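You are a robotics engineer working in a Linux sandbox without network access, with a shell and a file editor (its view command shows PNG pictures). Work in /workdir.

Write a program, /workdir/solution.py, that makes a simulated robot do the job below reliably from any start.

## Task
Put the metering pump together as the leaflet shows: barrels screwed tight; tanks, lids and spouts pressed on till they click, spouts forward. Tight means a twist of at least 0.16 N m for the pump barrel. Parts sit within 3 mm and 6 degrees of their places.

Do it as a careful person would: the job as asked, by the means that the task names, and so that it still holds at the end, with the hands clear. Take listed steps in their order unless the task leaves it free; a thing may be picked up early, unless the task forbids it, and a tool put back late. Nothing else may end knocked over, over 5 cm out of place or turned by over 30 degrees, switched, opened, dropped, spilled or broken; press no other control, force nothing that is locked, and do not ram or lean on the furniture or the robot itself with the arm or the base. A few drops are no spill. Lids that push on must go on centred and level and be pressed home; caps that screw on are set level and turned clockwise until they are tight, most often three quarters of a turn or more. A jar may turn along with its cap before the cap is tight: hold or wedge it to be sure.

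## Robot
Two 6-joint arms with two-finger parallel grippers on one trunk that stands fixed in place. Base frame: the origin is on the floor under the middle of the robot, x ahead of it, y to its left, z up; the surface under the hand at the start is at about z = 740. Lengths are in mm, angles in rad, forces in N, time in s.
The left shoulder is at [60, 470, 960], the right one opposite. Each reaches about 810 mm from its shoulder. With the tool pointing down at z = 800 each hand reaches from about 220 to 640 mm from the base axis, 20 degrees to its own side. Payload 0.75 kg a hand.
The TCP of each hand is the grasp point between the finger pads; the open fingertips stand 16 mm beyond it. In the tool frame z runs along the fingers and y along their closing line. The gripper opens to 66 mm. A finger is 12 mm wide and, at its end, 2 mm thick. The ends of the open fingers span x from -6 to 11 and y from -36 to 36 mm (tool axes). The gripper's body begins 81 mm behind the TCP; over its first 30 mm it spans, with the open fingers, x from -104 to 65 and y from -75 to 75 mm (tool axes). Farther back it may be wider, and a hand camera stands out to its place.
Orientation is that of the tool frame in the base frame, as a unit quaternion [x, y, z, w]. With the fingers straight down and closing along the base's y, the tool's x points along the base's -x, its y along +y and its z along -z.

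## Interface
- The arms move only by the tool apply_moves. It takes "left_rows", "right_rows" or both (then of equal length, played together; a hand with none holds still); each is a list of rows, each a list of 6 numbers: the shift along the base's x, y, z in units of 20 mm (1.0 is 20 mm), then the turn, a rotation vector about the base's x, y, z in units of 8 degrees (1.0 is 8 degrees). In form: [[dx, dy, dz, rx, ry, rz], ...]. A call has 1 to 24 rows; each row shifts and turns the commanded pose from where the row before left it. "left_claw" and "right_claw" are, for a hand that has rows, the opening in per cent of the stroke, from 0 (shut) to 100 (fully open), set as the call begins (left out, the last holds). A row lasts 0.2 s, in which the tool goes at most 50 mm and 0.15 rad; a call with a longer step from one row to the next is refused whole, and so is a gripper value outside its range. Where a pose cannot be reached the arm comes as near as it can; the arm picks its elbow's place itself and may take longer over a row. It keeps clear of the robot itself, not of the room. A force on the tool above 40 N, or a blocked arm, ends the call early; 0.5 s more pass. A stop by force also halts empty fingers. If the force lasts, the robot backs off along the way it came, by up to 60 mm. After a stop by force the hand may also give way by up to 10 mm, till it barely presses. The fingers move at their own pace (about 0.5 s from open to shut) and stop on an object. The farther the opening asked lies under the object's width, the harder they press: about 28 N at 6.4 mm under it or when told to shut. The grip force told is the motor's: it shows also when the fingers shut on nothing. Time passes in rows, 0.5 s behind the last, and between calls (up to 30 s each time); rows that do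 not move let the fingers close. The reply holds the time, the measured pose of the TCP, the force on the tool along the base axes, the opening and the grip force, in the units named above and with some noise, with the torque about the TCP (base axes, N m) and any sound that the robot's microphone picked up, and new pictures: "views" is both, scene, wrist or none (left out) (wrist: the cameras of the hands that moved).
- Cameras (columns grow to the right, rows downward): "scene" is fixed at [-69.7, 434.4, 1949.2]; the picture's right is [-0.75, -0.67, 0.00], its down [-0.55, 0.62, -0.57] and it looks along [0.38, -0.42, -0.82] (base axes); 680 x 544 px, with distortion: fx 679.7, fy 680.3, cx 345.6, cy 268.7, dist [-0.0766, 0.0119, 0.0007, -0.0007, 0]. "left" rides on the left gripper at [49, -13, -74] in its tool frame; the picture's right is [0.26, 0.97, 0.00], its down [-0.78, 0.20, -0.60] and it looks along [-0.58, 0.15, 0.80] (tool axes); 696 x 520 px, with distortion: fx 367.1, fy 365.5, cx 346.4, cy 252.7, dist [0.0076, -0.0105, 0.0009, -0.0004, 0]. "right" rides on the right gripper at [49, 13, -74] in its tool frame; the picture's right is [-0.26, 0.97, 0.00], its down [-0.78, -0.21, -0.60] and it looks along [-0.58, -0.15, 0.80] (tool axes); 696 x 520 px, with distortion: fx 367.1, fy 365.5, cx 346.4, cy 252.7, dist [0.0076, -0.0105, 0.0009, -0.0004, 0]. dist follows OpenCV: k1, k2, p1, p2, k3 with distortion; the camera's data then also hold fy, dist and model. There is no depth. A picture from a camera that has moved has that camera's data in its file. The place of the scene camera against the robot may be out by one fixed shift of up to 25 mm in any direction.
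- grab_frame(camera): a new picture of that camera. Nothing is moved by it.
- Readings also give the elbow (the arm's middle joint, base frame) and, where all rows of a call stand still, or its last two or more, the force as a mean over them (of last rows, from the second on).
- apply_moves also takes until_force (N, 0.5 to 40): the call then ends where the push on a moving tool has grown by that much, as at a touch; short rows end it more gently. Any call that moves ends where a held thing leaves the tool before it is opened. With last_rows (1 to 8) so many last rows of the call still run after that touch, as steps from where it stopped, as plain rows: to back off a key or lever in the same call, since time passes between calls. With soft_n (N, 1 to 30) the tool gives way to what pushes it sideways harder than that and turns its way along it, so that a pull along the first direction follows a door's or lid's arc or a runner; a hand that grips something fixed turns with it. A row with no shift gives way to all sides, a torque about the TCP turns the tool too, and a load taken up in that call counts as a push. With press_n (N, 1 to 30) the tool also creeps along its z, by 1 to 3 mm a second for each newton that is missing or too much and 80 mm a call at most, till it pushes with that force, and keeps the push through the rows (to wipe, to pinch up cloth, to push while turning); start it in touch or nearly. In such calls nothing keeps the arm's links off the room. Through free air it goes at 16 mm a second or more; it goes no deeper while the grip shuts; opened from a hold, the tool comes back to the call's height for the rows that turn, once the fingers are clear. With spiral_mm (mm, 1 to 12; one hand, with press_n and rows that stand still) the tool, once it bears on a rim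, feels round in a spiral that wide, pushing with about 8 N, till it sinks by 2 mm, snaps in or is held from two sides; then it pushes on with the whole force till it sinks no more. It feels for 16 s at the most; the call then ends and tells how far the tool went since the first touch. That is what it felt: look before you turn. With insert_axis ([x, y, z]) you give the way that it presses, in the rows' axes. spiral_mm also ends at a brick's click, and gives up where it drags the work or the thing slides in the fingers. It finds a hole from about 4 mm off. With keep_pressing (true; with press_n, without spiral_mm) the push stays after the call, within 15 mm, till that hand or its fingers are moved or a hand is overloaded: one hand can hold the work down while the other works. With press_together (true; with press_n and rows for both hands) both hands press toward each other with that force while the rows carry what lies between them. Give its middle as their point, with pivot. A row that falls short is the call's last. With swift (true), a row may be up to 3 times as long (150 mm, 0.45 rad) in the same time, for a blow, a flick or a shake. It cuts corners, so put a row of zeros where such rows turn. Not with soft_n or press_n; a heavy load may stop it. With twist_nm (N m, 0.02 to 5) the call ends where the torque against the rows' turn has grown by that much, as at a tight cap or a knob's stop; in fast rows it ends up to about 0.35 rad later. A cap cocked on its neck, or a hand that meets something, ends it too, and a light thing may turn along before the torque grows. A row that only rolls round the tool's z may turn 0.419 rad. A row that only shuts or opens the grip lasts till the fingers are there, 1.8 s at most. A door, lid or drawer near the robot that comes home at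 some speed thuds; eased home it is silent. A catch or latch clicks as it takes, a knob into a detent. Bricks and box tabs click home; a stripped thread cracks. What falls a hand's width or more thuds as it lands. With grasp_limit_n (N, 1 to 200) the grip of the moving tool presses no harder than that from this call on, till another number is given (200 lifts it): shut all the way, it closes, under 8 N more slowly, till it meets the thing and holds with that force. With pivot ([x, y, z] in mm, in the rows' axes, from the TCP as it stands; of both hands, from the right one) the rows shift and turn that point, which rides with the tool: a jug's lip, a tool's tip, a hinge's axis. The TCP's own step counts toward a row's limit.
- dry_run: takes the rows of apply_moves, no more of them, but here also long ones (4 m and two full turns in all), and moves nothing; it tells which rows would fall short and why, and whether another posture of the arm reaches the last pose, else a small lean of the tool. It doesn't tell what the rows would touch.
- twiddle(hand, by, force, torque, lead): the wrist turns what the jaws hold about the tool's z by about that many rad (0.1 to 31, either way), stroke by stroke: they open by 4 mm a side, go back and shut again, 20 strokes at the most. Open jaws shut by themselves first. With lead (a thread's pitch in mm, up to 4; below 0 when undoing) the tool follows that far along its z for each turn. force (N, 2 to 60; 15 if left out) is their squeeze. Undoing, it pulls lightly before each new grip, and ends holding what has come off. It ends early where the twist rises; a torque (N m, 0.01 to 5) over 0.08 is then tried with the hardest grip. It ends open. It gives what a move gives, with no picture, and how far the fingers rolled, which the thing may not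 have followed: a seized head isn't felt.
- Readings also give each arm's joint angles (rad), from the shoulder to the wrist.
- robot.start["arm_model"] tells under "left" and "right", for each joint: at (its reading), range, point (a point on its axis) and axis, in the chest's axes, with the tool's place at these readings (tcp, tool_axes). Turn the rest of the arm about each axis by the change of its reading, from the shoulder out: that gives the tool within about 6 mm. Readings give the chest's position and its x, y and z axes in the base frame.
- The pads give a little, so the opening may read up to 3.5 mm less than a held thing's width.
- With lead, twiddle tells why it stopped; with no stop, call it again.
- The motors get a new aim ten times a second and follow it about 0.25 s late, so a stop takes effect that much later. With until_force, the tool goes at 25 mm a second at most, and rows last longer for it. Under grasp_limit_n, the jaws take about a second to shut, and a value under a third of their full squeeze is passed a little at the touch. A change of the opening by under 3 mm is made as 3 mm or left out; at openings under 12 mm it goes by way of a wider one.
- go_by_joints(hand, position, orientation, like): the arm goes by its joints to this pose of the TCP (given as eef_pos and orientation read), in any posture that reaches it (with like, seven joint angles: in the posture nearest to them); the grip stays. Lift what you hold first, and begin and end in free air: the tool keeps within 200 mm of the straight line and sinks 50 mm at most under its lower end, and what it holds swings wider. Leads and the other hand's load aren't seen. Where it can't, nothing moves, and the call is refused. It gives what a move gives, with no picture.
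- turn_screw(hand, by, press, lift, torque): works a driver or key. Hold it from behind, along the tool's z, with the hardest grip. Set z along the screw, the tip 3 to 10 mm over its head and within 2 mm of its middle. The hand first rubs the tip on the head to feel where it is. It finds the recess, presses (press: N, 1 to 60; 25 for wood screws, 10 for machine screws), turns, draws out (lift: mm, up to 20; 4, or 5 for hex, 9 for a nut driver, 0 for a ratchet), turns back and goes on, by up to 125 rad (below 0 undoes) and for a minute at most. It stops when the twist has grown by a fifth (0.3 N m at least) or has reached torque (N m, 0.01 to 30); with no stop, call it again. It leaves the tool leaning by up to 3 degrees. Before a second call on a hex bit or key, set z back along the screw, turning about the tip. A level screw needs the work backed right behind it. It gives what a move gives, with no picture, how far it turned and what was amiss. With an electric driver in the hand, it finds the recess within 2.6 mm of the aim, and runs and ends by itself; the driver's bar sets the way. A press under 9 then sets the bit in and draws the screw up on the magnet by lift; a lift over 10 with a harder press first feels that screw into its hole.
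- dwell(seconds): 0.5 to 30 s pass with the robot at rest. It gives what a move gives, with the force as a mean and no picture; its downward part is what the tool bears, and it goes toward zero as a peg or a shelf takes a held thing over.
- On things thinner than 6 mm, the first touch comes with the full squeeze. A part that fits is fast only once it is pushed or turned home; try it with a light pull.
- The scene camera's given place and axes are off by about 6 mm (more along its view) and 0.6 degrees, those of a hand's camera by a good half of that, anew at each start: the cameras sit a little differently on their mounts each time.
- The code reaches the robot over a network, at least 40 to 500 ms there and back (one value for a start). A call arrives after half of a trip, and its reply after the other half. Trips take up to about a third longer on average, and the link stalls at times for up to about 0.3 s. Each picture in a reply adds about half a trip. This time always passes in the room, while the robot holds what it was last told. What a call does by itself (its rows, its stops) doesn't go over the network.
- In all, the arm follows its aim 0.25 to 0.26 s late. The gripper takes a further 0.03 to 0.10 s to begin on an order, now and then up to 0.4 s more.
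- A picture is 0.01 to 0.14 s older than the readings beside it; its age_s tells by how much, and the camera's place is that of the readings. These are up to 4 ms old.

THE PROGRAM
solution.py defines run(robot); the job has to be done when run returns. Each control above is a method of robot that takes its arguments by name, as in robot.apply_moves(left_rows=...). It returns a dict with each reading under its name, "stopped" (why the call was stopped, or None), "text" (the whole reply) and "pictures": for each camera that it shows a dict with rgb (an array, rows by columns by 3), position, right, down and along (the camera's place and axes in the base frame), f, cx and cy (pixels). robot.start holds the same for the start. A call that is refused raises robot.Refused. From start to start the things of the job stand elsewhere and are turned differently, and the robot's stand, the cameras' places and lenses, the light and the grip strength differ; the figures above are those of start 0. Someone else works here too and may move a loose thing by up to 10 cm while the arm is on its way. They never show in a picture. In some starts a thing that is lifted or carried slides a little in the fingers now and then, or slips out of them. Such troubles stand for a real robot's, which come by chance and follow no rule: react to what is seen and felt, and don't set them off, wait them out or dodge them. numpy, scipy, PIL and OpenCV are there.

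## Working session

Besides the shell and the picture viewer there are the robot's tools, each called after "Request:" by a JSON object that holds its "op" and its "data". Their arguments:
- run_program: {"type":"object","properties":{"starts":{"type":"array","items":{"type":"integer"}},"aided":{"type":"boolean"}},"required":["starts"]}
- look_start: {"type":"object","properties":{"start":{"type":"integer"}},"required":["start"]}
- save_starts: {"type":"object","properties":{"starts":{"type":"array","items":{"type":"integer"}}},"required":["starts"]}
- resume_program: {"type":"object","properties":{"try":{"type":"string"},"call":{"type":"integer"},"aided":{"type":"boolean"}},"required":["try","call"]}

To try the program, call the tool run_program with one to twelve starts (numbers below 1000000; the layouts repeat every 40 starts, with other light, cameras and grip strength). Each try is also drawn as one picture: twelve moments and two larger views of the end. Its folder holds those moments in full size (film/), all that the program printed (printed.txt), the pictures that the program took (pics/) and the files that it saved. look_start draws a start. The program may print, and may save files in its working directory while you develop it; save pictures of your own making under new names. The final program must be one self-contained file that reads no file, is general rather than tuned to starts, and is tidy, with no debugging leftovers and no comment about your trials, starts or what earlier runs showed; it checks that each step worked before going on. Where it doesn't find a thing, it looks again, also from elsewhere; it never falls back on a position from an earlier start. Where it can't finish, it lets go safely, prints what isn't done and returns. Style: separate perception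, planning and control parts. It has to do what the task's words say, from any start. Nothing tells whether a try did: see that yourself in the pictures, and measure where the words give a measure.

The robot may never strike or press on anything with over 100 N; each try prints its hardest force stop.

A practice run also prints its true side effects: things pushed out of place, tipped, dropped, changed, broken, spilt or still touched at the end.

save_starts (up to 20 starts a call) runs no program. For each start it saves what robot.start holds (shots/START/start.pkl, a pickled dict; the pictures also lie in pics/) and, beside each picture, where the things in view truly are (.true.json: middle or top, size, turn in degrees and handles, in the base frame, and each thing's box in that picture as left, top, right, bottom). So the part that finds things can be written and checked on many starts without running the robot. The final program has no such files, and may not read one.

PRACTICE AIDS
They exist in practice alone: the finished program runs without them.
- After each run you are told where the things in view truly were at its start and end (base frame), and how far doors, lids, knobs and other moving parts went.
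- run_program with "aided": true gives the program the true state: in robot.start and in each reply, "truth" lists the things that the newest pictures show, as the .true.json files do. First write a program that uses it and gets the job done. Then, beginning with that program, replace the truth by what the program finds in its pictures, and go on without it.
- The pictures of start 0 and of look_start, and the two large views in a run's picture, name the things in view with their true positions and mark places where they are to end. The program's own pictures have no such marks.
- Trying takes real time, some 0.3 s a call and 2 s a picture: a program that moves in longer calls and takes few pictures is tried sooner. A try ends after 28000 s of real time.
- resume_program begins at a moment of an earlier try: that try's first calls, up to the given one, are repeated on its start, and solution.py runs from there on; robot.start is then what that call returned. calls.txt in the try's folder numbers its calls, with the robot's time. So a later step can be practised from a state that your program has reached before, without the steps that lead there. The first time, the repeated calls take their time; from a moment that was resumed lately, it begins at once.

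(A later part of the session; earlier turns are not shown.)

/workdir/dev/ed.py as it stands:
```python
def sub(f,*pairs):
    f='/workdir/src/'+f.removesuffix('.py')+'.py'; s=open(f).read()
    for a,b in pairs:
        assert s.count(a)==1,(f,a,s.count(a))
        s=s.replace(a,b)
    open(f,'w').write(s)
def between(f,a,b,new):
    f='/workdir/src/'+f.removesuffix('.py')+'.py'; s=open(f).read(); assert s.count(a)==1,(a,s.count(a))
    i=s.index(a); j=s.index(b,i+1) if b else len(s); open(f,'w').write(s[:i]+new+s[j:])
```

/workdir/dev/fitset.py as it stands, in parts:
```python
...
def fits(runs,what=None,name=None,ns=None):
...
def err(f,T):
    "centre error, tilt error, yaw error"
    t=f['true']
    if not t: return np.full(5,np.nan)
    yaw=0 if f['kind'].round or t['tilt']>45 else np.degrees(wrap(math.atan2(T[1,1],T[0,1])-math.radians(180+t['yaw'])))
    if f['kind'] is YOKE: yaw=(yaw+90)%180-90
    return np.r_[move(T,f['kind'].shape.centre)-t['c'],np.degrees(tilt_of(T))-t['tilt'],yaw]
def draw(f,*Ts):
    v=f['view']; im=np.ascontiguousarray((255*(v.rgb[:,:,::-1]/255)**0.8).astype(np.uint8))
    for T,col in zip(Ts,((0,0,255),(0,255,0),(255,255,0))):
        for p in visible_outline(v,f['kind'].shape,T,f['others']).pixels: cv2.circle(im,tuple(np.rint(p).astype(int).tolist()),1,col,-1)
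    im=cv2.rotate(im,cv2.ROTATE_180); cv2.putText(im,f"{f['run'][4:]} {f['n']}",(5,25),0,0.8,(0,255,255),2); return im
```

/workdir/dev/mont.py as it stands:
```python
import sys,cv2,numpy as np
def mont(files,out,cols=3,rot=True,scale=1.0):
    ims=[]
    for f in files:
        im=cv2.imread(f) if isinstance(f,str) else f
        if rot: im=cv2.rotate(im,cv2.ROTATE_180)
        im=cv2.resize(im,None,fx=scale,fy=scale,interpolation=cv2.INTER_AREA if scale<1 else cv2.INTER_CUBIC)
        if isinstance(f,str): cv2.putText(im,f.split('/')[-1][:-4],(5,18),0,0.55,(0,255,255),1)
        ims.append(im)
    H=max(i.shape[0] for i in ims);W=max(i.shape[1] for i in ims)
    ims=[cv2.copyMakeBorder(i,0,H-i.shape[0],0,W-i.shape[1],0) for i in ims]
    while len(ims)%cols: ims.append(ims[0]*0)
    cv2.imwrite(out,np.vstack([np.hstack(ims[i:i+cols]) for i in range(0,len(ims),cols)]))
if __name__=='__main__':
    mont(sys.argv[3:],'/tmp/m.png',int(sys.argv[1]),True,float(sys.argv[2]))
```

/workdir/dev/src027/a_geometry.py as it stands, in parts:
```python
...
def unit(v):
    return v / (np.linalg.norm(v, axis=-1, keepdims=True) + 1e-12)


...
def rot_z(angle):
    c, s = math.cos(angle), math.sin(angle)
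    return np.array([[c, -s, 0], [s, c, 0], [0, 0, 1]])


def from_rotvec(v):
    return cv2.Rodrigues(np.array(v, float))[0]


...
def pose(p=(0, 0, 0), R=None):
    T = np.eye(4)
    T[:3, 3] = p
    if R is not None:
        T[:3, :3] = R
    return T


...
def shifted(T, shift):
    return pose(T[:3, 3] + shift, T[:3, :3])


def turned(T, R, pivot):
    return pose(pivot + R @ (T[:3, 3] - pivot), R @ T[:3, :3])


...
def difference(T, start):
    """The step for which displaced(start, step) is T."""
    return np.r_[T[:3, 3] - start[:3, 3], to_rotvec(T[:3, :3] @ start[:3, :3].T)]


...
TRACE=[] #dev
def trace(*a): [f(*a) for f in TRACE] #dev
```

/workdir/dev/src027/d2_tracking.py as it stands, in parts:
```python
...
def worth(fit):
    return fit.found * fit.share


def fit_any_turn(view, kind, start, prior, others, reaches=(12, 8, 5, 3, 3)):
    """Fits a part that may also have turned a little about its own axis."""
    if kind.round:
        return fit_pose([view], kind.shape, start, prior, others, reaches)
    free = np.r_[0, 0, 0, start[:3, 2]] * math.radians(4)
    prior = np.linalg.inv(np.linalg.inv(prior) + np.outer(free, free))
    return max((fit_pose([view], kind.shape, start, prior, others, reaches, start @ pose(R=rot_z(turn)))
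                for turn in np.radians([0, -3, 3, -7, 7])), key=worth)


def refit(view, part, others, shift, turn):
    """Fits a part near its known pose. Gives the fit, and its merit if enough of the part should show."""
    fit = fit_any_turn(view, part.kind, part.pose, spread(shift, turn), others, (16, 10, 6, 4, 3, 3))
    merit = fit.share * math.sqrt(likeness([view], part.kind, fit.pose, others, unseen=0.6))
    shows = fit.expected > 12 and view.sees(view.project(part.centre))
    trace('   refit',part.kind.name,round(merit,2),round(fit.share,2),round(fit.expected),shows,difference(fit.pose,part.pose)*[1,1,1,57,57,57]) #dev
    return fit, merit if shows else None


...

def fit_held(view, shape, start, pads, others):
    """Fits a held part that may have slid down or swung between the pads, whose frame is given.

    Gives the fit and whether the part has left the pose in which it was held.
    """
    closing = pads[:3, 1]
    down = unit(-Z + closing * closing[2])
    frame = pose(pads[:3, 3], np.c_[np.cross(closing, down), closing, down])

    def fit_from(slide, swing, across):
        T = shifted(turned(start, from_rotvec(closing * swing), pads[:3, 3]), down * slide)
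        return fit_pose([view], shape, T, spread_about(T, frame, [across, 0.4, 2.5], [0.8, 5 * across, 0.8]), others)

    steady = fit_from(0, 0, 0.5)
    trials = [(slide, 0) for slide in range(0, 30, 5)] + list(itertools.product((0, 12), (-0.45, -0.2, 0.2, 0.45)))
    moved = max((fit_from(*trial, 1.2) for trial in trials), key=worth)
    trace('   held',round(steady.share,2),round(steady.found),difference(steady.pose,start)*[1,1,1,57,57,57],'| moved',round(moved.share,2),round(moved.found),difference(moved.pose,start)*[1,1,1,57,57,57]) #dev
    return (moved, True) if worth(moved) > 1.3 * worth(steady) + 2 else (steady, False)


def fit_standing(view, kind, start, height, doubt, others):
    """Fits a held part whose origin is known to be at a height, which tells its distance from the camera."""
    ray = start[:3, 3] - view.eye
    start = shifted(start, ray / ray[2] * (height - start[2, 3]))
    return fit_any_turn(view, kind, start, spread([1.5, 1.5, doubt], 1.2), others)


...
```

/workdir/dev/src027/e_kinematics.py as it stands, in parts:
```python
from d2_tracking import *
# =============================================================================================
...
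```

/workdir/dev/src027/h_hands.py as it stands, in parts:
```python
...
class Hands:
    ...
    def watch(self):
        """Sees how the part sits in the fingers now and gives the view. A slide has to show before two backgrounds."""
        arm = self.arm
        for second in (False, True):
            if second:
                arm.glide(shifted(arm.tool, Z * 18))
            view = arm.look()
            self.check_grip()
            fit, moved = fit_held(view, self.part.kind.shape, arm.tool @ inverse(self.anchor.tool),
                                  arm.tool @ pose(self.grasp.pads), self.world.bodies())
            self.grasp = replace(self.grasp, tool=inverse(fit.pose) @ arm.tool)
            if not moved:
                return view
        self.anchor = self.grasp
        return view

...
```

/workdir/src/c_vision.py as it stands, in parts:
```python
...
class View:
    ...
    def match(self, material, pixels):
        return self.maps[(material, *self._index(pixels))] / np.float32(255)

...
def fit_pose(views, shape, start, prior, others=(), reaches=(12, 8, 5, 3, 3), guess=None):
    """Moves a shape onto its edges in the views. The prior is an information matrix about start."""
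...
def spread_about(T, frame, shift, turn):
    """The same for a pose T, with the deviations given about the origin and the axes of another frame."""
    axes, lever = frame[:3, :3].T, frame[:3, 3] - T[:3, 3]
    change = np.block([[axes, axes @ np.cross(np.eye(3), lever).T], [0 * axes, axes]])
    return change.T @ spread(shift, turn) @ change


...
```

```bash
cd /workdir/dev; python - <<'E'
from ed import *
between('d2_tracking','def fit_any_turn','def refit','''def loosened(prior, kind, T, turn):
    """A prior that lets a part which is not round also turn about its own axis, by about so many degrees."""
    free = np.r_[0, 0, 0, T[:3, 2]] * math.radians(turn) * (not kind.round)
    return np.linalg.inv(np.linalg.inv(prior) + np.outer(free, free))


def fit_any_turn(view, kind, start, prior, others, reaches=(12, 8, 5, 3, 3)):
    """Fits a part that may also have turned a little about its own axis."""
    prior = loosened(prior, kind, start, 4)
    return max((fit_pose([view], kind.shape, start, prior, others, reaches, start @ pose(R=rot_z(turn)))
                for turn in np.radians([0] if kind.round else [0, -3, 3, -7, 7, -11, 11])), key=worth)


''')
between('d2_tracking','def fit_held','def fit_standing','''def fit_held(view, kind, start, pads, others):
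    """Fits a held part that may have slid down, swung or turned between the pads, whose frame is given.

    Gives the fit and whether the part has left the pose in which it was held.
    """
    closing = pads[:3, 1]
    down = unit(-Z + closing * closing[2])
    frame = pose(pads[:3, 3], np.c_[np.cross(closing, down), closing, down])

    def fit_from(T, play, reaches=(12, 8, 5, 3, 3), guess=None):
        prior = loosened(spread_about(T, frame, [play, 0.4, 2.5], [0.8, 5 * play, 0.8]), kind, T, 2.5 * play)
        return fit_pose([view], kind.shape, T, prior, others, reaches, guess)

    steady = fit_from(start, 0.5)
    slides, turns = (range(0, 30, 5), [0]) if kind.round else ((0, 5, 10), (0, -4.5, 4.5, -9, 9, -14, 14))
    trials = [shifted(turned(start @ pose(R=rot_z(turn)), from_rotvec(closing * swing), pads[:3, 3]), down * slide)
              for slide in slides for swing in np.radians(np.arange(-40, 41, 8)) for turn in np.radians(turns)]
    rough = sorted(((fit_from(T, 1.2, (14, 7)), T) for T in trials), key=lambda pair: -worth(pair[0]))
    moved = max((fit_from(T, 1.2, (8, 5, 3, 3), fit.pose) for fit, T in rough[:8]), key=worth)
    trace('   held',round(steady.share,2),round(steady.found),difference(steady.pose,start)*[1,1,1,57,57,57],'| moved',round(moved.share,2),round(moved.found),difference(moved.pose,start)*[1,1,1,57,57,57]) #dev
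    return (moved, True) if worth(moved) > 1.3 * worth(steady) + 2 else (steady, False)


''')
sub('h_hands',("fit_held(view, self.part.kind.shape,","fit_held(view, self.part.kind,"))
E
cat > t_held.py <<'E'
from fitset import *
from mont import mont
last=[]; TRACE.append(lambda *a:last.append(a))
runs=sys.argv[1].split(','); name=sys.argv[2]; ns=[int(a) for a in sys.argv[3:]]; ims=[]
for f in fits(['027_start'+r for r in runs],'held',name,ns):
    t0=time.time(); fit,moved=fit_held(f['view'],f['kind'],f['start'],f['pads'],f['others']); a=last[-1]
    print(f['run'][9:],f['n'],f['name'],f"old {f['share']:.2f}",int(f['moved']),err(f,f['got']).round(1),'| new',a[1],a[2],a[5],a[6],int(moved),err(f,fit.pose).round(1),f'{time.time()-t0:.1f}s',flush=True)
    if ns: ims.append(draw(f,f['got'],fit.pose))
if ims: mont(ims,'/tmp/m.png',min(len(ims),3),False,0.75)
E
OMP_NUM_THREADS=1 timeout 550 python t_held.py 2 spout 713 716 719 751 754 777 780 782 785 797; cat /tmp/h1.log /tmp/h2.log | grep 027
```

```text
2 713 spout old 0.61 0 [-0.8  1.3 -1.1  0.5 -0.1] | new 0.6 66 0.62 67 0 [-0.4  0.9 -1.2  0.5 -0.1] 2.9s
2 716 spout old 0.53 0 [ 1.7 -2.8 -0.4 -0.8  7.5] | new 0.55 67 0.7 93 1 [ 0.3 -0.3 -0.1  0.3 -0.1] 2.8s
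2 719 spout old 0.59 0 [ 1.6 -2.2 -0.7 -0.   7.5] | new 0.58 70 0.73 97 1 [ 0.6  0.2 -0.2  0.6  0.3] 2.6s
2 751 spout old 0.45 0 [ 0.4  0.3 -1.3  1.2 -0.2] | new 0.48 39 0.48 40 0 [ 0.4  0.3 -1.2  1.3 -0.1] 1.6s
2 754 spout old 0.44 0 [-0.2  0.5 -2.  -0.9  0. ] | new 0.53 42 0.54 46 0 [-0.2  0.4 -2.1 -0.7  0.2] 1.7s
2 777 spout old 0.54 0 [ 0.8  0.5 -1.3 -0.1  0.1] | new 0.54 59 0.54 59 0 [ 1.4  0.6 -1.5 -0.2 -1.9] 1.8s
2 780 spout old 0.37 1 [  7.2  -4.   16.9 -27.9   6.5] | new 0.15 18 0.8 41 1 [-0.3 -0.   0.2  1.1  0.5] 2.5s
2 782 spout old 0.21 1 [  6.9  -3.9  17.4 -30.    6.6] | new 0.16 18 0.73 41 1 [-0.5  0.1 -0.8  1.1  0.5] 2.6s
2 785 spout old 0.23 0 [  7.2  -3.6  18.5 -30.7   5.5] | new 0.2 23 0.7 39 1 [ 1.3 -0.1 -1.  -0.4 -0.4] 2.4s
2 797 spout old 0.25 0 [  7.4  -2.3  11.2 -24.7   5.5] | new 0.22 24 0.48 26 1 [  4.8   0.3   4.  -10.9  -1.6] 2.6s
027_start2 153 833 833
027_start15 212 1116 1116
027_start20 165 878 878
027_start8 200 1239 1239
027_start10 161 939 939
```

View /tmp/m.png

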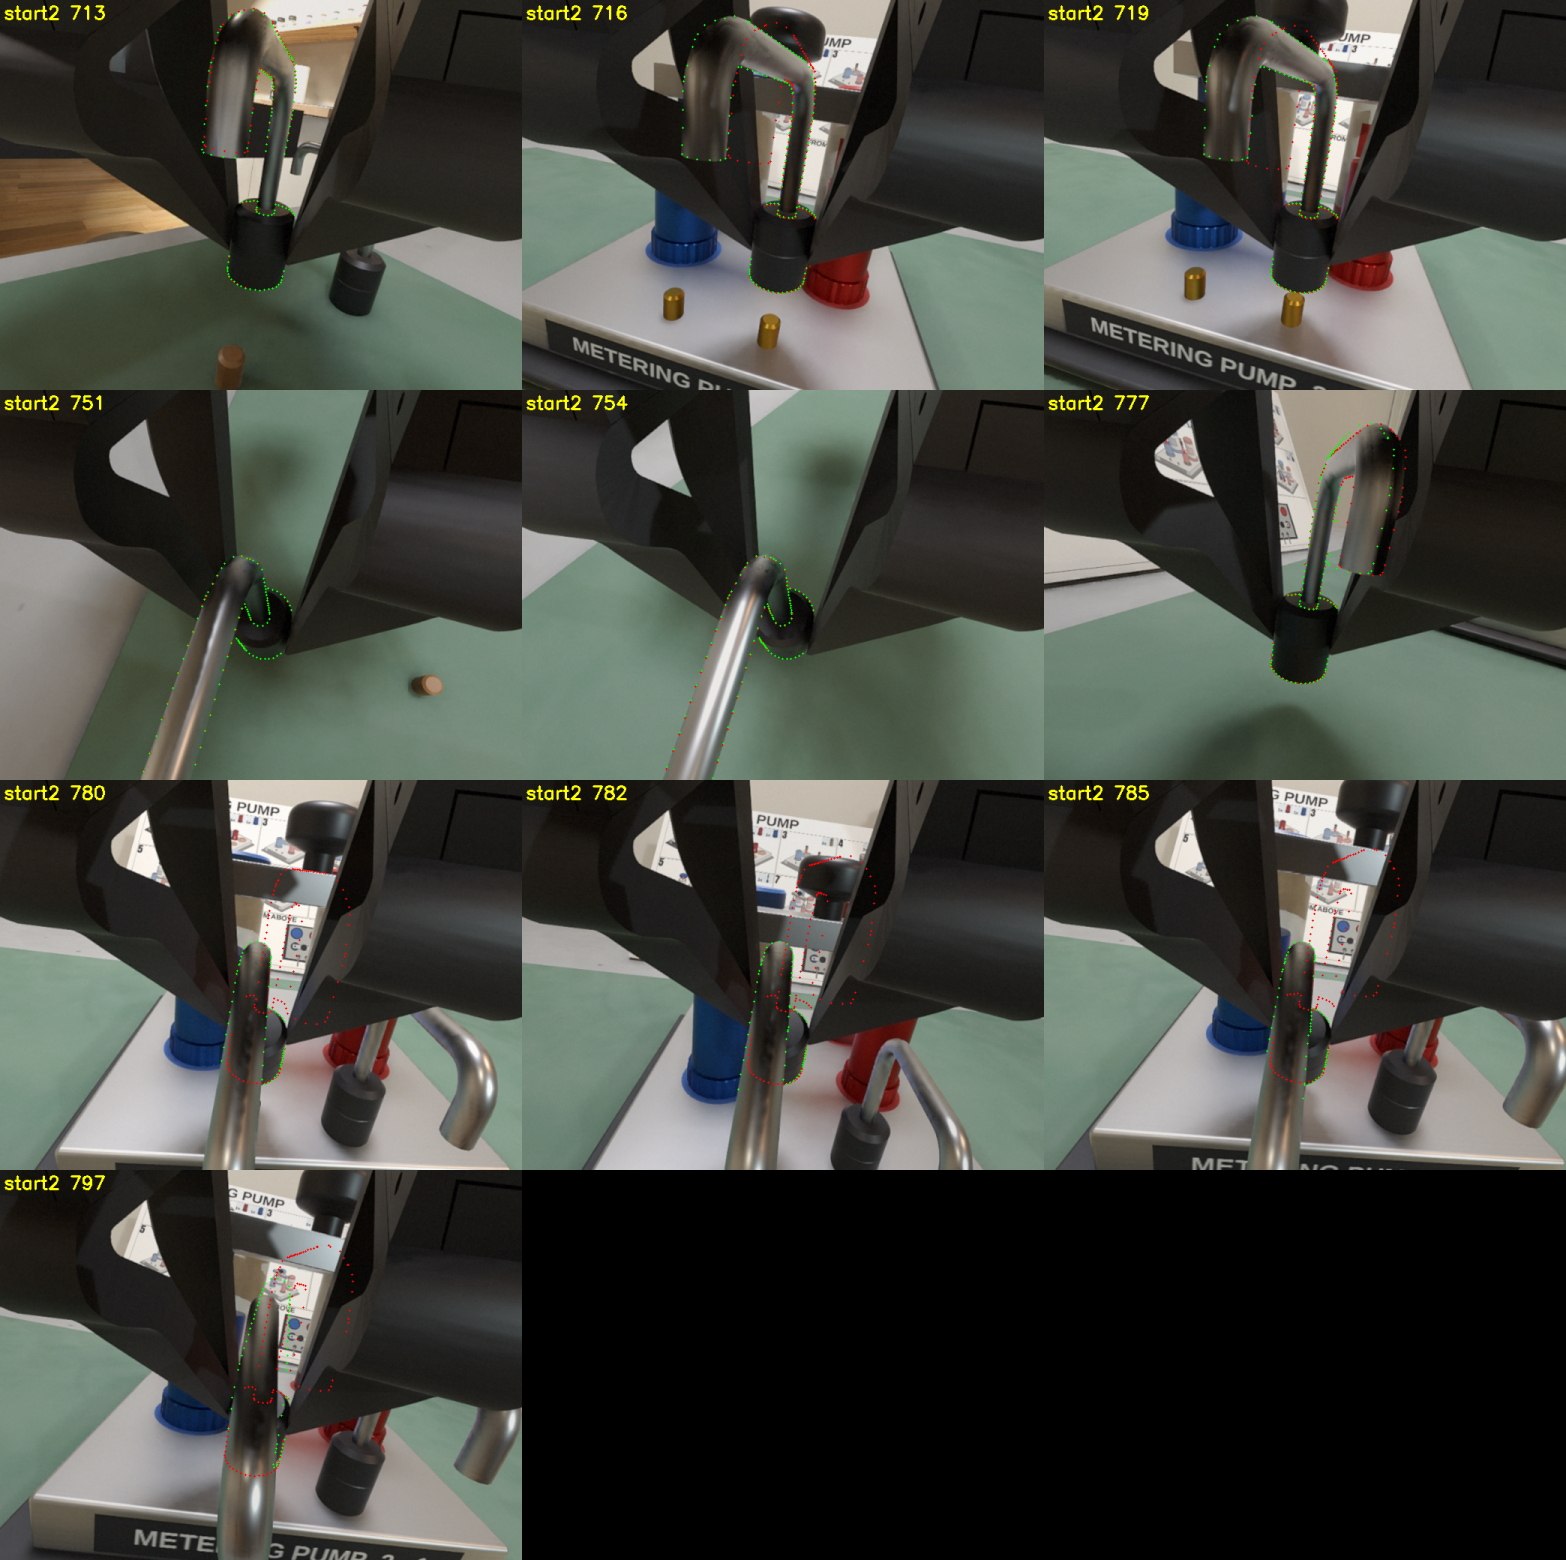

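```bash
cd /workdir/dev; cat /tmp/h1.log /tmp/h2.log | grep 027; export OMP_NUM_THREADS=1; (timeout 560 python t_held.py 2,20,8 "" > /tmp/a.log 2>&1 &); timeout 560 python t_held.py 10,0,13 "" > /tmp/b.log 2>&1; sleep 20; wc -l /tmp/a.log /tmp/b.log; cat /tmp/a.log /tmp/b.log | grep -E "\] \| new [0-9. ]+ 1 \[" ; python - <<'E'
import re,numpy as np,collections
D=collections.defaultdict(list)
for l in open('/tmp/a.log').readlines()+open('/tmp/b.log').readlines():
    m=re.match(r'(\d+) (\d+) (.*) old ([\d.]+) \d \[(.*)\] \| new ([\d.]+) .*\[(.*)\] ([\d.]+)s',l)
    if m: D[m[3].split()[-1]].append((float(m[4]),float(m[6]),np.array(m[5].split(),float),np.array(m[7].split(),float),float(m[8])))
np.set_printoptions(precision=2,suppress=True)
for k,v in D.items(): print(k,len(v),np.mean([a[0] for a in v]).round(2),np.mean([a[1] for a in v]).round(2),np.nanmean([abs(a[2]) for a in v],0),np.nanmean([abs(a[3]) for a in v],0),np.mean([a[4] for a in v]).round(1))
E
```

```text
027_start2 153 833 833
027_start15 212 1116 1116
027_start20 165 878 878
027_start8 200 1239 1239
027_start10 161 939 939
   72 /tmp/a.log
   59 /tmp/b.log
  131 total
2 67 red barrel old 0.81 1 [-1.  -0.4 -0.3  0.   0. ] | new 0.13 18 0.8 99 1 [-1.1 -0.4 -0.1  0.1  0. ] 1.3s
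2 69 red barrel old 0.83 1 [-0.5 -0.8 -0.1  0.1  0. ] | new 0.15 21 0.83 101 1 [-0.5 -0.9 -0.   0.2  0. ] 0.5s
2 590 red piston old 0.37 0 [-1.8 -1.7  1.3  1.1  0. ] | new 0.34 52 0.56 86 1 [-0.8 -1.1  0.8 -0.5  0. ] 1.4s
2 716 spout old 0.53 0 [ 1.7 -2.8 -0.4 -0.8  7.5] | new 0.55 67 0.7 93 1 [ 0.3 -0.3 -0.1  0.3 -0.1] 4.1s
2 719 spout old 0.59 0 [ 1.6 -2.2 -0.7 -0.   7.5] | new 0.58 70 0.73 97 1 [ 0.6  0.2 -0.2  0.6  0.3] 3.8s
2 780 spout old 0.37 1 [  7.2  -4.   16.9 -27.9   6.5] | new 0.15 18 0.8 41 1 [-0.3 -0.   0.2  1.1  0.5] 3.9s
2 782 spout old 0.21 1 [  6.9  -3.9  17.4 -30.    6.6] | new 0.16 18 0.73 41 1 [-0.5  0.1 -0.8  1.1  0.5] 4.2s
2 785 spout old 0.23 0 [  7.2  -3.6  18.5 -30.7   5.5] | new 0.2 23 0.7 39 1 [ 1.3 -0.1 -1.  -0.4 -0.4] 3.9s
2 797 spout old 0.25 0 [  7.4  -2.3  11.2 -24.7   5.5] | new 0.22 24 0.48 26 1 [  4.8   0.3   4.  -10.9  -1.6] 3.0s
10 579 hardener tank old 0.44 1 [-0.9  2.   1.8  5.6  0. ] | new 0.39 24 0.46 40 1 [-0.9  2.2  2.2  6.   0. ] 1.1s
10 856 spout old 0.47 0 [ 0.7 -1.  -1.3 -0.6  0.3] | new 0.46 55 0.58 63 1 [-2.  -0.3 -3.3  4.9  0.7] 3.7s
barrel 21 0.76 0.68 [0.33 0.27 0.33 0.58 0.  ] [0.31 0.28 0.34 0.6  0.  ] 0.9
strainer 25 0.87 0.82 [0.46 0.4  0.4  0.52 0.  ] [0.47 0.4  0.37 0.52 0.  ] 0.6
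tank 22 0.72 0.71 [0.48 0.43 0.8  0.57 0.  ] [0.46 0.52 0.81 0.64 0.  ] 1.0
lid 18 0.94 0.9 [0.38 0.36 0.54 0.44 0.  ] [0.37 0.37 0.52 0.47 0.  ] 1.0
piston 14 0.61 0.59 [0.6  0.47 0.71 0.68 0.  ] [0.52 0.43 0.65 0.63 0.  ] 1.3
yoke 6 0.66 0.65 [0.5  0.87 0.9  1.88 0.5 ] [0.5  0.83 0.88 1.75 0.53] 5.4
spout 17 0.46 0.46 [2.44 1.39 4.64 7.   2.45] [1.14 0.29 1.32 1.38 0.45] 3.5
```

```bash
cd /workdir; wc -l src/*.py; cat src/k_job.py
```

```text
   105 src/a_geometry.py
   105 src/b2_kit.py
   107 src/b_shapes.py
    80 src/c2_world.py
   284 src/c_vision.py
    83 src/d2_tracking.py
   199 src/d_finding.py
   102 src/e_kinematics.py
   275 src/f2_plan.py
   176 src/f_space.py
   156 src/g_control.py
   143 src/h_hands.py
   150 src/i_lookout.py
   267 src/j_fitter.py
   118 src/k_job.py
  2350 total
from j_fitter import *
# =============================================================================================
# The job
# =============================================================================================

MOST_LEGS, MOST_SETBACKS, TRIES_WITH_ONE_GRASP = 70, 25, 4


class Job:
    def __init__(self, robot):
        self.world = World()
        self.hands = Hands(robot, self.world)
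        self.lookout = Lookout(robot, self.hands, self.world)
        self.fitter = Fitter(self.hands, self.world)
        self.goal, self.tries, self.visit = None, 0, None

    def assemble(self):
        """Works through the leaflet, one leg of one part's way at a time."""
        self.lookout.survey()
        setbacks, troubled = 0, False
        for _ in range(MOST_LEGS):
            trace('leg') #dev
            try:
                if troubled:
                    troubled = False
                    self.hands.get_clear()
                self._take_stock()
                if not self.world.open_steps():
                    return self.lookout.check_pump()
                if not self.hands.part:
                    self._pick_up()
                self._put_down()
            except Trouble as trouble:
                print(f"Setback: {trouble}.")
                trace('TROUBLE', trouble) #dev
                setbacks, troubled = setbacks + 1, True
                if self.visit:
                    self.visit.arm.failed.append(self.visit.tool)
                if setbacks > MOST_SETBACKS:
                    raise

    def _take_stock(self):
        self.visit = None
        if self.world.base_astray:
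            self.lookout.find_base_again()
        for arm in self.hands.arms:
            while arm.pops:
                self.world.loosen(arm.pops.pop()[:3, 3])

    def _choose(self):
        """The part to move next and its way. The seat that is harder to reach is filled first."""
        world, arms = self.world, self.hands.arms
        tasks = world.open_steps()[0]
        self.lookout.find_missing([part for part in world.parts if part.last is not None
                                   or any(part.kind is kind for kind, _ in tasks)])
        middle = np.mean([arm.kinematics.shoulder[1, 3] for arm in arms]) - world.base[1, 3]
        first = -1 if tasks[0][0] is SPOUT or middle < 0 else 1
        kind, side = min(tasks, key=lambda task: -first * task[1])
        parts = [part for part in world.parts if part.kind is kind and not part.mounted and part.pose is not None]
        if not parts:
            raise Trouble(f"the {kind.name} was not found")
        parts = [part for part in parts if np.linalg.norm((part.pose - world.seat(kind, side))[:3, 3]) < 15] or parts
        seat = seat_station(world, parts[0], side)
        options = [(part, way) for part in parts if (way := plan_way(arms, world, part, seat))]
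        options = options or [option for part in parts if (option := plan_room(arms, world, part, seat))]
        if not options:
            for part in parts:
                part.lose()
            raise Trouble(f"the {kind.name} cannot be brought to its place")
        return min(options, key=lambda option: option[1].cost)

    def _pick_up(self):
        part, way = self._choose()
        trace('=====', part.kind.name, way.visits[-1].station.side, round(way.cost, 1), [(v.arm.hand, round(math.degrees(math.atan2(-v.grasp.tool[2, 0], -v.grasp.tool[2, 2]))), v.grasp.width, v.pose[:3, 3].astype(int).tolist()) for v in way.visits]) #dev
        self.goal, self.tries = way.visits[-1].station, 0
        self.visit = way.visits[0]
        self.lookout.inspect(part, self.visit)
        self.hands.take(part, self.visit)

    def _put_down(self):
        """Leaves the held part at its goal or on the way there; at any rest if that has failed too often."""
        hands, world, way = self.hands, self.world, None
        held = hands.arm, hands.grasp
        self.tries += 1
        if self.goal and self.tries <= TRIES_WITH_ONE_GRASP:
            goal = self.goal if self.goal.side is None else seat_station(world, hands.part, self.goal.side)
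            way = plan_way(hands.arms, world, hands.part, goal, held)
        way = way or plan_rest(hands.arms, world, hands.part, hands.held_pose[:3, 3], held)
        if not way:
            raise Trouble(f"there is no place within reach for the {hands.part.kind.name}")
        trace('  --> ', way.visits[1].station.side, way.visits[1].pose[:3, 3], round(way.cost, 1)) #dev
        self.visit = way.visits[1]
        self.fitter.leave(self.visit)

    def finish(self):
        """Sets down what is still held, takes the hands away and tells what is not done."""
        self.goal = None
        for _ in range(4):
            try:
                if self.hands.part:
                    self.hands.get_clear()
                    self._put_down()
                self.hands.park()
                break
            except Trouble as trouble:
                print(f"Setback: {trouble}.")
        missing = [kind.name for step in self.world.open_steps() for kind, _ in step]
        print(f"Not mounted: {', '.join(missing)}." if missing else "The metering pump is assembled.")


def run(robot):
    job = Job(robot)
    trace('job', job) #dev
    try:
        job.assemble()
    except Trouble as trouble:
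        print(f"Giving up: {trouble}.")
    job.finish()
```

```bash
cd /workdir; cat src/j_fitter.py
```

```text
from i_lookout import *
# =============================================================================================
# Control: fitting parts
# =============================================================================================

SEEK = ((0, 0), (0, 0), (1, 0), (-1, 0), (0, 0.9), (0, -0.9), (2, 0), (-2, 0), (1.2, 1.5), (-1.2, -1.5))    # mm
STROKE_STEP, MOST_STROKES = math.radians(10), 50
TIGHT_TORQUE = 0.13         # N m at the wrist's last joint; a barrel that runs free takes less
SPOUT_PLAY = math.radians(4)


@dataclass
class Socket:
    where: object           # gives the part's pose when it is home, from the newest poses of the supports
    supports: list          # parts that make the socket; none if the base does
    entry: float
    catch: float


class Fitter:
    """Brings the held part home in its socket, or sets it down."""

    def __init__(self, hands, world):
        self.hands, self.world = hands, world

    @property
    def arm(self):
        return self.hands.arm

    def _height(self, goal):
        return self.hands.held_pose[2, 3] - goal[2, 3]

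    def _tool_over(self, goal, shift):
        return shifted(goal, shift) @ self.hands.grasp.tool

    def leave(self, visit):
        """Leaves the held part at a station and checks that it has stayed there."""
        part, side, world = self.hands.part, visit.station.side, self.world
        kind = part.kind
        if side is None:
            return self._set_down(part, visit)
        spin = pose(R=rot_z(yaw_of(visit.pose) - yaw_of(world.seat(kind, side))))
        socket = Socket(lambda: world.seat(kind, side) @ spin, world.supports(kind, side), kind.entry, kind.catch)
        self._insert(visit, socket)
        self._fasten(kind, socket.where())
        self.hands.let_go()
        self._check_seated(part, socket.where(), side)

    def _set_down(self, part, visit):
        hands, arm = self.hands, self.arm
        hands.travel(arm, arm.kinematics.solve(shifted(visit.tool, Z * 32)))
        self._watch(visit)
        arm.glide(self._tool_over(visit.pose, Z * 12))
        arm.glide(self._tool_over(visit.pose, Z * 5), step=3)
        self._lower(visit.pose, 0)
        self._ease()
        hands.let_go()
        if abs(part.pose[2, 3] - visit.pose[2, 3]) > 6:
            part.lose()
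            raise Trouble(f"the {part.kind.name} did not come to stand as planned")

    def _watch(self, visit):
        view = self.hands.watch()
        change = difference(self.hands.grasp.tool, visit.grasp.tool)
        if np.linalg.norm(change[3:]) > 0.1 or np.linalg.norm(change[:3]) > 6:
            raise Trouble(f"the {self.hands.part.kind.name} has slid in the fingers")
        return view

    def _locate(self, view, socket, doubt):
        """Sees where the socket is, as this arm has it."""
        world, held = self.world, [(self.hands.part.kind.shape, self.hands.held_pose)]
        start = world.base if doubt < 1 else pose(world.base[:3, 3] * [1, 1, 0], rot_z(yaw_of(world.base)))
        base = fit_base(view, start, world.bodies()[1:] + held, doubt)
        if base is None:
            world.base_astray = True
            raise Trouble("the pump base is no longer where it was")
        world.move_base(base)
        for support in socket.supports:
            wobble = doubt if support.kind.family == "piston" else 0.5
            fit, _ = refit(view, support, world.bodies(support) + held, [wobble, wobble, 0.3], wobble / 1.5)
            if fit.share > 0.3:
                support.pose = fit.pose

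    def _insert(self, visit, socket):
        """Looks at a socket from aside and from above, then finds it with the part's foot."""
        hands, arm, world = self.hands, self.arm, self.world
        lift = Z * visit.station.lift
        supports = [support.body for support in socket.supports] or world.bodies()[:1]
        aside = socket_viewpoint(arm.kinematics, arm.view, shifted(visit.tool, lift), arm.opening, hands.load, supports,
                                 world.bodies(), move(visit.pose, Z * socket.entry))
        trace('   aside', (aside - visit.tool)[:3, 3]) #dev
        hands.travel(arm, arm.kinematics.solve(aside))
        self._locate(self._watch(visit), socket, 1.5)
        hover = self._tool_over(socket.where(), lift)
        arm.glide(shifted(hover, Z * max(aside[2, 3] - hover[2, 3], 10)), step=15)
        arm.glide(hover)
        self._locate(self._watch(visit), socket, 0.6)
        if lift[2] > socket.entry + 20:
            arm.settle(self._tool_over(socket.where(), lift), hands.hold[:3, 3], 1.2)
        out = unit(-arm.tool[:3, 0] * [1, 1, 0])
        for ahead, across in SEEK:
            goal, arm.heard = socket.where(), ""
            start = self._tool_over(goal, Z * (socket.entry + 2.5) + ahead * out + across * np.cross(Z, out))
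            arm.glide(start, step=5)
            arm.settle(start, hands.hold[:3, 3], 0.4)
            height = self._lower(goal, socket.entry)
            if height < max((socket.entry + socket.catch) / 2 + 0.4, socket.entry - 5):
                return
            self._locate(view := self._watch(visit), socket, 0.6)
            if abs(self._height(socket.where()) - socket.entry) < 2.5:
                hands.measure_hold(view, socket.where()[2, 3] + socket.entry, 0.4)
            trace('   missed', (hands.held_pose - socket.where())[:3, 3]) #dev
            arm.glide(shifted(arm.tool, Z * 5), step=5)
        raise Trouble(f"the {hands.part.kind.name} did not go in")

    def _lower(self, goal, entry):
        """Lowers the held part till something bears it; gives its height over the goal."""
        arm, wanted = self.arm, self._height(goal)
        while wanted > -10:
            step = 5 if 9 < wanted < entry - 6 else 2
            arm.advance(-Z * step)
            wanted -= step
            lag = self._height(goal) - wanted
            trace(f'    lower {wanted:.1f}', (self.hands.held_pose - goal)[:3, 3], arm.force, arm.heard) #dev
            if lag > 6.5 or (lag > 2.5 and arm.force[2] > 6):
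                break
        self.hands.check_grip()
        return self._height(goal)

    def _press(self, goal, limit, done):
        """Presses down harder and harder, up to a force, till something is done."""
        arm = self.arm
        tool = arm.kinematics.tool(arm.wanted)
        for force in range(4, 48, 4):
            if done() or arm.force[2] > limit or self._height(goal) < -5:
                break
            arm.press(tool, -Z * force)
            trace(f'    press {force}', (self.hands.held_pose - goal)[:3, 3], arm.force, arm.heard) #dev
        else:
            force = 44
        for way in (X, Y, -X, -Y, 0 * Z):
            if done():
                break
            arm.press(shifted(tool, 2 * way), -Z * max(force - 8, 0))
            trace(f'    wiggle', (self.hands.held_pose - goal)[:3, 3], arm.force, arm.heard) #dev

    def _ease(self):
        self.arm.press(self.arm.tool, -Z * 2)

    def _fasten(self, kind, goal):
        arm = self.arm
        if kind.family == "barrel":
            return self._screw(goal)

        def home():
            return "snap" in arm.heard if kind.family in CLICKING else self._height(goal) < 2

        try:
            self._press(goal, 29 if kind.family in CLICKING else 18, home)
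        except Trouble:
            trace('    press stopped', arm.force, arm.heard) #dev
            self.hands.check_grip()
        self._ease()
        if not home():
            raise Trouble(f"the {kind.name} did not go home")

    def _swing(self, goal, grasp):
        """The least and the greatest turn of the hand about the barrel at which it can hold it."""
        kinematics, space, ends = self.arm.kinematics, Space(self.world.bodies()), []
        for way in (-1, 1):
            turn, last = 0.0, kinematics.solve(goal @ grasp.tool)
            while abs(turn) < 2.0:
                tool = goal @ pose(R=rot_z(turn + way * STROKE_STEP / 2)) @ grasp.tool
                q = kinematics.solve(np.array([tool, shifted(tool, 6 * Z)]))
                planned = way < 0 and -turn < LEAST_SWING
                if not (in_range(q, RESERVE / 2).all() and np.abs(q - last).max() < 0.4
                        and (planned or straightness(q).max() < 0.35)
                        and np.isfinite(crowding_cost(kinematics, space, [(tool, grasp.opening)]))):
                    break
                turn, last = turn + way * STROKE_STEP / 2, q[0]
            ends.append(turn)
        return ends

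    def _turning(self, goal, height, end):
        """Postures for the hand to turn about a barrel that stands at a height, from where it is."""
        now = self.arm.kinematics.tool(self.arm.wanted) @ self.hands.hold
        start = wrap(yaw_of(now) - yaw_of(goal))
        turns = np.linspace(start, end, int(abs(end - start) / STROKE_STEP + 1.5) + 1)[1:]
        poses = shifted(goal, Z * max(height, 0)) @ np.array([pose(R=rot_z(turn)) for turn in turns])
        return self.arm.kinematics.solve(poses @ self.hands.grasp.tool)

    def _stroke(self, goal, height, start, end):
        """Turns the held barrel clockwise. Gives its new height by the thread, and whether it would not turn on."""
        arm = self.arm
        while start > end + 0.01:
            turn = min(start - end, (3 if height > 0.3 else 2) * STROKE_STEP)
            start, height = start - turn, height - THREAD_PITCH * turn / (2 * math.pi)
            try:
                arm.follow(self._turning(goal, height, start), push=-Z * 3 * (height > 4), touching=True, rest=0)
            except Trouble:
                trace('    stroke stopped', arm.force) #dev
                break
            torque = -arm.tool[:3, 2] @ arm.kinematics.shoulder[:3, :3] @ arm.torque
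            trace(f'    turn {(4.7 - height) * 240:.0f} torque {torque:.2f}', (self.hands.held_pose - goal)[:3, 3], arm.force, arm.opening, arm.heard) #dev
            if torque > TIGHT_TORQUE and height < 1.5:
                return height, True
        return height, False

    def _grip_anew(self, goal, height, turn):
        """Takes the open hand round a barrel and shuts it; gives whether it holds the barrel again."""
        arm, grasp = self.arm, self.hands.grasp
        try:
            way = self._turning(goal, height, turn)
            arm.follow(way)
            tool = arm.kinematics.tool(way[-1])
            if np.linalg.norm((tool - arm.tool)[:3, 3]) > 2.2:
                arm.settle(tool, grasp.pads, 1.5)
            trace('    regrip', difference(arm.tool, tool) * [1, 1, 1, 57, 57, 57]) #dev
            arm.set_opening(0)
        except Trouble:
            trace('    regrip stopped', arm.force) #dev
            return False
        return abs(arm.opening - grasp.width) < 4

    def _screw(self, goal):
        """Turns a barrel clockwise, stroke by stroke, till it twice does not turn on and stands on the plate."""
        hands, arm = self.hands, self.arm
        part, height, turn, stalls, holding = hands.part, hands.part.kind.catch, 0.0, 0, True
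        low, high = self._swing(goal, hands.grasp)
        for _ in range(MOST_STROKES):
            if holding:
                height, stalled = self._stroke(goal, height, turn, low)
                stalls += stalled
            arm.set_opening(hands.grasp.opening)
            if stalls > 1 or height < -1.2 or not holding:
                seen = Part(part.kind, shifted(goal, Z * max(height, 0)))
                fit, merit = refit(arm.look(), seen, self.world.bodies(), [1, 1, 3], 0.7)
                if merit is not None and merit < 0.15 and not holding:
                    break
                height, stalls = fit.pose[2, 3] - goal[2, 3], 0
                if holding and height < 1.6:
                    return
            if hands.grasp is not hands.planned:
                hands.grasp = hands.planned
                low, high = self._swing(goal, hands.grasp)
            high = high if holding else max(high - STROKE_STEP, 0)
            turn = min(high, low + 1.0) if stalls else high
            holding = self._grip_anew(goal, height, turn)
        hands.let_go()
        part.lose()
        raise Trouble(f"the {part.kind.name} did not get tight")

    def _check_seated(self, part, goal, side):
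        part.pose = goal
        fit, merit = refit(self.arm.look(), part, self.world.bodies(part), 2, 2)
        if merit is None or merit < 0.25 or part.kind is SPOUT:
            view = self.hands.look_at(self.arm, part.centre, 220, 0, 25)
            fit, merit = refit(view, part, self.world.bodies(part), 2, 2) if view else (fit, merit)
        miss = difference(fit.pose, goal)
        clicked = part.kind.family in CLICKING
        if not clicked and merit is not None and (merit < 0.12 or np.linalg.norm(miss[:3]) > 3.5 and merit > 0.3):
            part.lose()
            raise Trouble(f"the {part.kind.name} did not stay in its place")
        if part.kind is SPOUT and merit is not None and merit > 0.3 and abs(miss[5]) > SPOUT_PLAY:
            part.pose = goal @ pose(R=rot_z(miss[5]))
            raise Trouble("the spout does not point forward")
        part.side = side
```

```bash
cd /workdir; cat src/h_hands.py
```

```text
from g_control import *
# =============================================================================================
# Control: taking, carrying and leaving parts
# =============================================================================================


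class Hands:
    """Both arms, of which one works at a time while the other is parked."""

    def __init__(self, robot, world):
        self.arms, self.world = [Arm(robot, hand) for hand in ("left", "right")], world
        self.arm = None         # the one that is not parked
        self.part = None        # what it holds
        self.planned = None     # the grasp as it was planned
        self.anchor = None      # as it was last measured against something that the part stood on
        self.grasp = None       # and as it was last seen

    @property
    def hold(self):
        """The held part's pose in tool axes."""
        return inverse(self.grasp.tool)

    @property
    def load(self):
        return (self.part.kind.shape, self.hold) if self.part else None

    @property
    def held_pose(self):
        return self.arm.tool @ self.hold

    def travel(self, arm, posture, opening=None):
        """Takes an arm to a posture along a clear way. Empty fingers are set to an opening first."""
        if self.arm not in (None, arm):
            self.park()
        self.arm, space = arm, Space(self.world.bodies())
        if opening and abs(opening - arm.opening) > 2:
            arm.set_opening(opening)

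        def route_between(start, end):
            return route(arm.kinematics, space, start, end, arm.opening, self.load)

        way = route_between(arm.q, posture)
        if way is None:
            halves = route_between(arm.q, arm.parked), route_between(arm.parked, posture)
            if None in halves:
                raise Trouble(f"there is no clear way for the {arm.hand} arm")
            way = halves[0] + halves[1]
        arm.follow(np.vstack([sweep(*leg) for leg in zip([arm.q, *way], way)]))
        self.check_grip()

    def park(self):
        if self.arm:
            self.travel(self.arm, self.arm.parked)
        self.arm = None

    def look_at(self, arm, target, distance, turn=0.0, pitch=0.0):
        """A view of a target from above the loose parts, or None if the arm cannot get one."""
        posture = viewpoint(arm.kinematics, Space(self.world.bodies()), target, distance, FULL_OPENING,
                            self.load if arm is self.arm else None, math.radians(turn), math.radians(pitch))
        if posture is None:
            return None
        self.travel(arm, posture)
        if not self.part and arm.opening < FULL_OPENING - 3:
            arm.set_opening(FULL_OPENING)
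        return arm.look()

    def take(self, part, visit):
        arm, grasp, world = visit.arm, visit.grasp, self.world
        spin = inverse(part.pose) @ visit.pose
        self.travel(arm, arm.kinematics.solve(grasp.standoff(visit.tool)), grasp.opening)
        fit, merit = refit(arm.look(), part, world.bodies(part), [6, 6, 0.8], [1, 1, 4])
        if merit is not None and merit < 0.22 and not part.found_again:
            part.lose()
            raise Trouble(f"the {part.kind.name} is no longer where it was")
        part.pose = fit.pose @ spin
        tool = part.pose @ grasp.tool
        if np.linalg.norm((grasp.standoff(tool) - arm.tool)[:3, 3]) > 2:
            arm.glide(grasp.standoff(tool))
        arm.glide(tool @ pose(unit(grasp.back) * 5), step=10)
        arm.glide(tool, step=3)
        trace('   reached', difference(arm.tool, tool) * [1, 1, 1, 57, 57, 57]) #dev
        if np.linalg.norm((tool - arm.tool)[:3, 3]) > 2:
            arm.settle(tool, grasp.pads, 1.2)
        arm.set_opening(0)
        trace('   shut', arm.opening, grasp.width, arm.squeeze, difference(arm.tool, tool) * [1, 1, 1, 57, 57, 57]) #dev
        if not -4 < arm.opening - grasp.width < 2:
            arm.set_opening(grasp.opening)
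            arm.glide(grasp.standoff(tool))
            part.lose()
            raise Trouble(f"the fingers did not shut on the {part.kind.name}")
        hold = inverse(arm.tool) @ part.pose
        middle = move(hold, Z * ((grasp.pads - hold[:3, 3]) @ hold[:3, 2]))
        hold = shifted(turned(hold, align(hold[:3, 2], unit(hold[:3, 2] * [1, 0, 1])), middle), -Y * middle[1])
        self.part, self.planned, part.pose = part, grasp, None
        self.grasp = self.anchor = replace(grasp, tool=inverse(hold))
        self.measure_hold(arm.look(), self.held_pose[2, 3], 0.8)
        arm.glide(shifted(arm.tool, Z * visit.station.lift), step=5)
        arm.pops.clear()
        self.watch()

    def check_grip(self):
        if self.part and not -4.5 < self.arm.opening - self.grasp.width < 6:
            part, self.part.last, self.part = self.part, move(self.held_pose, self.part.kind.shape.centre), None
            raise Trouble(f"the {part.kind.name} slipped out of the fingers")

    def watch(self):
        """Sees how the part sits in the fingers now and gives the view. A slide has to show before two backgrounds."""
        arm = self.arm
        for second in (False, True):
            if second:
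                arm.glide(shifted(arm.tool, Z * 18))
            view = arm.look()
            self.check_grip()
            fit, moved = fit_held(view, self.part.kind, arm.tool @ inverse(self.anchor.tool),
                                  arm.tool @ pose(self.grasp.pads), self.world.bodies())
            self.grasp = replace(self.grasp, tool=inverse(fit.pose) @ arm.tool)
            if not moved:
                return view
        self.anchor = self.grasp
        return view

    def measure_hold(self, view, height, doubt):
        """The same, and better, while the part stands at a known height."""
        fit = fit_standing(view, self.part.kind, self.held_pose, height, doubt, self.world.bodies())
        trace('   standing', round(fit.share, 2), round(fit.found), difference(fit.pose, self.held_pose) * [1, 1, 1, 57, 57, 57]) #dev
        if fit.share > 0.2:
            self.grasp = self.anchor = replace(self.grasp, tool=inverse(fit.pose) @ self.arm.tool)

    def let_go(self):
        """Opens the fingers and draws back from the part."""
        arm, part = self.arm, self.part
        part.pose, self.part = self.held_pose, None
        arm.set_opening(self.grasp.opening)
        arm.glide(self.grasp.standoff(arm.tool))

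    def get_clear(self):
        """After a step went wrong, lifts a held part out of whatever it may be in."""
        self.check_grip()
        if self.part:
            shape, T, space = self.part.kind.shape, self.held_pose, Space(self.world.bodies())
            if space.part_clearance(shape, T) < 8:
                self.arm.glide(shifted(self.arm.tool, Z * space.lift(shape, T, 15)), step=4)
            self.watch()
```

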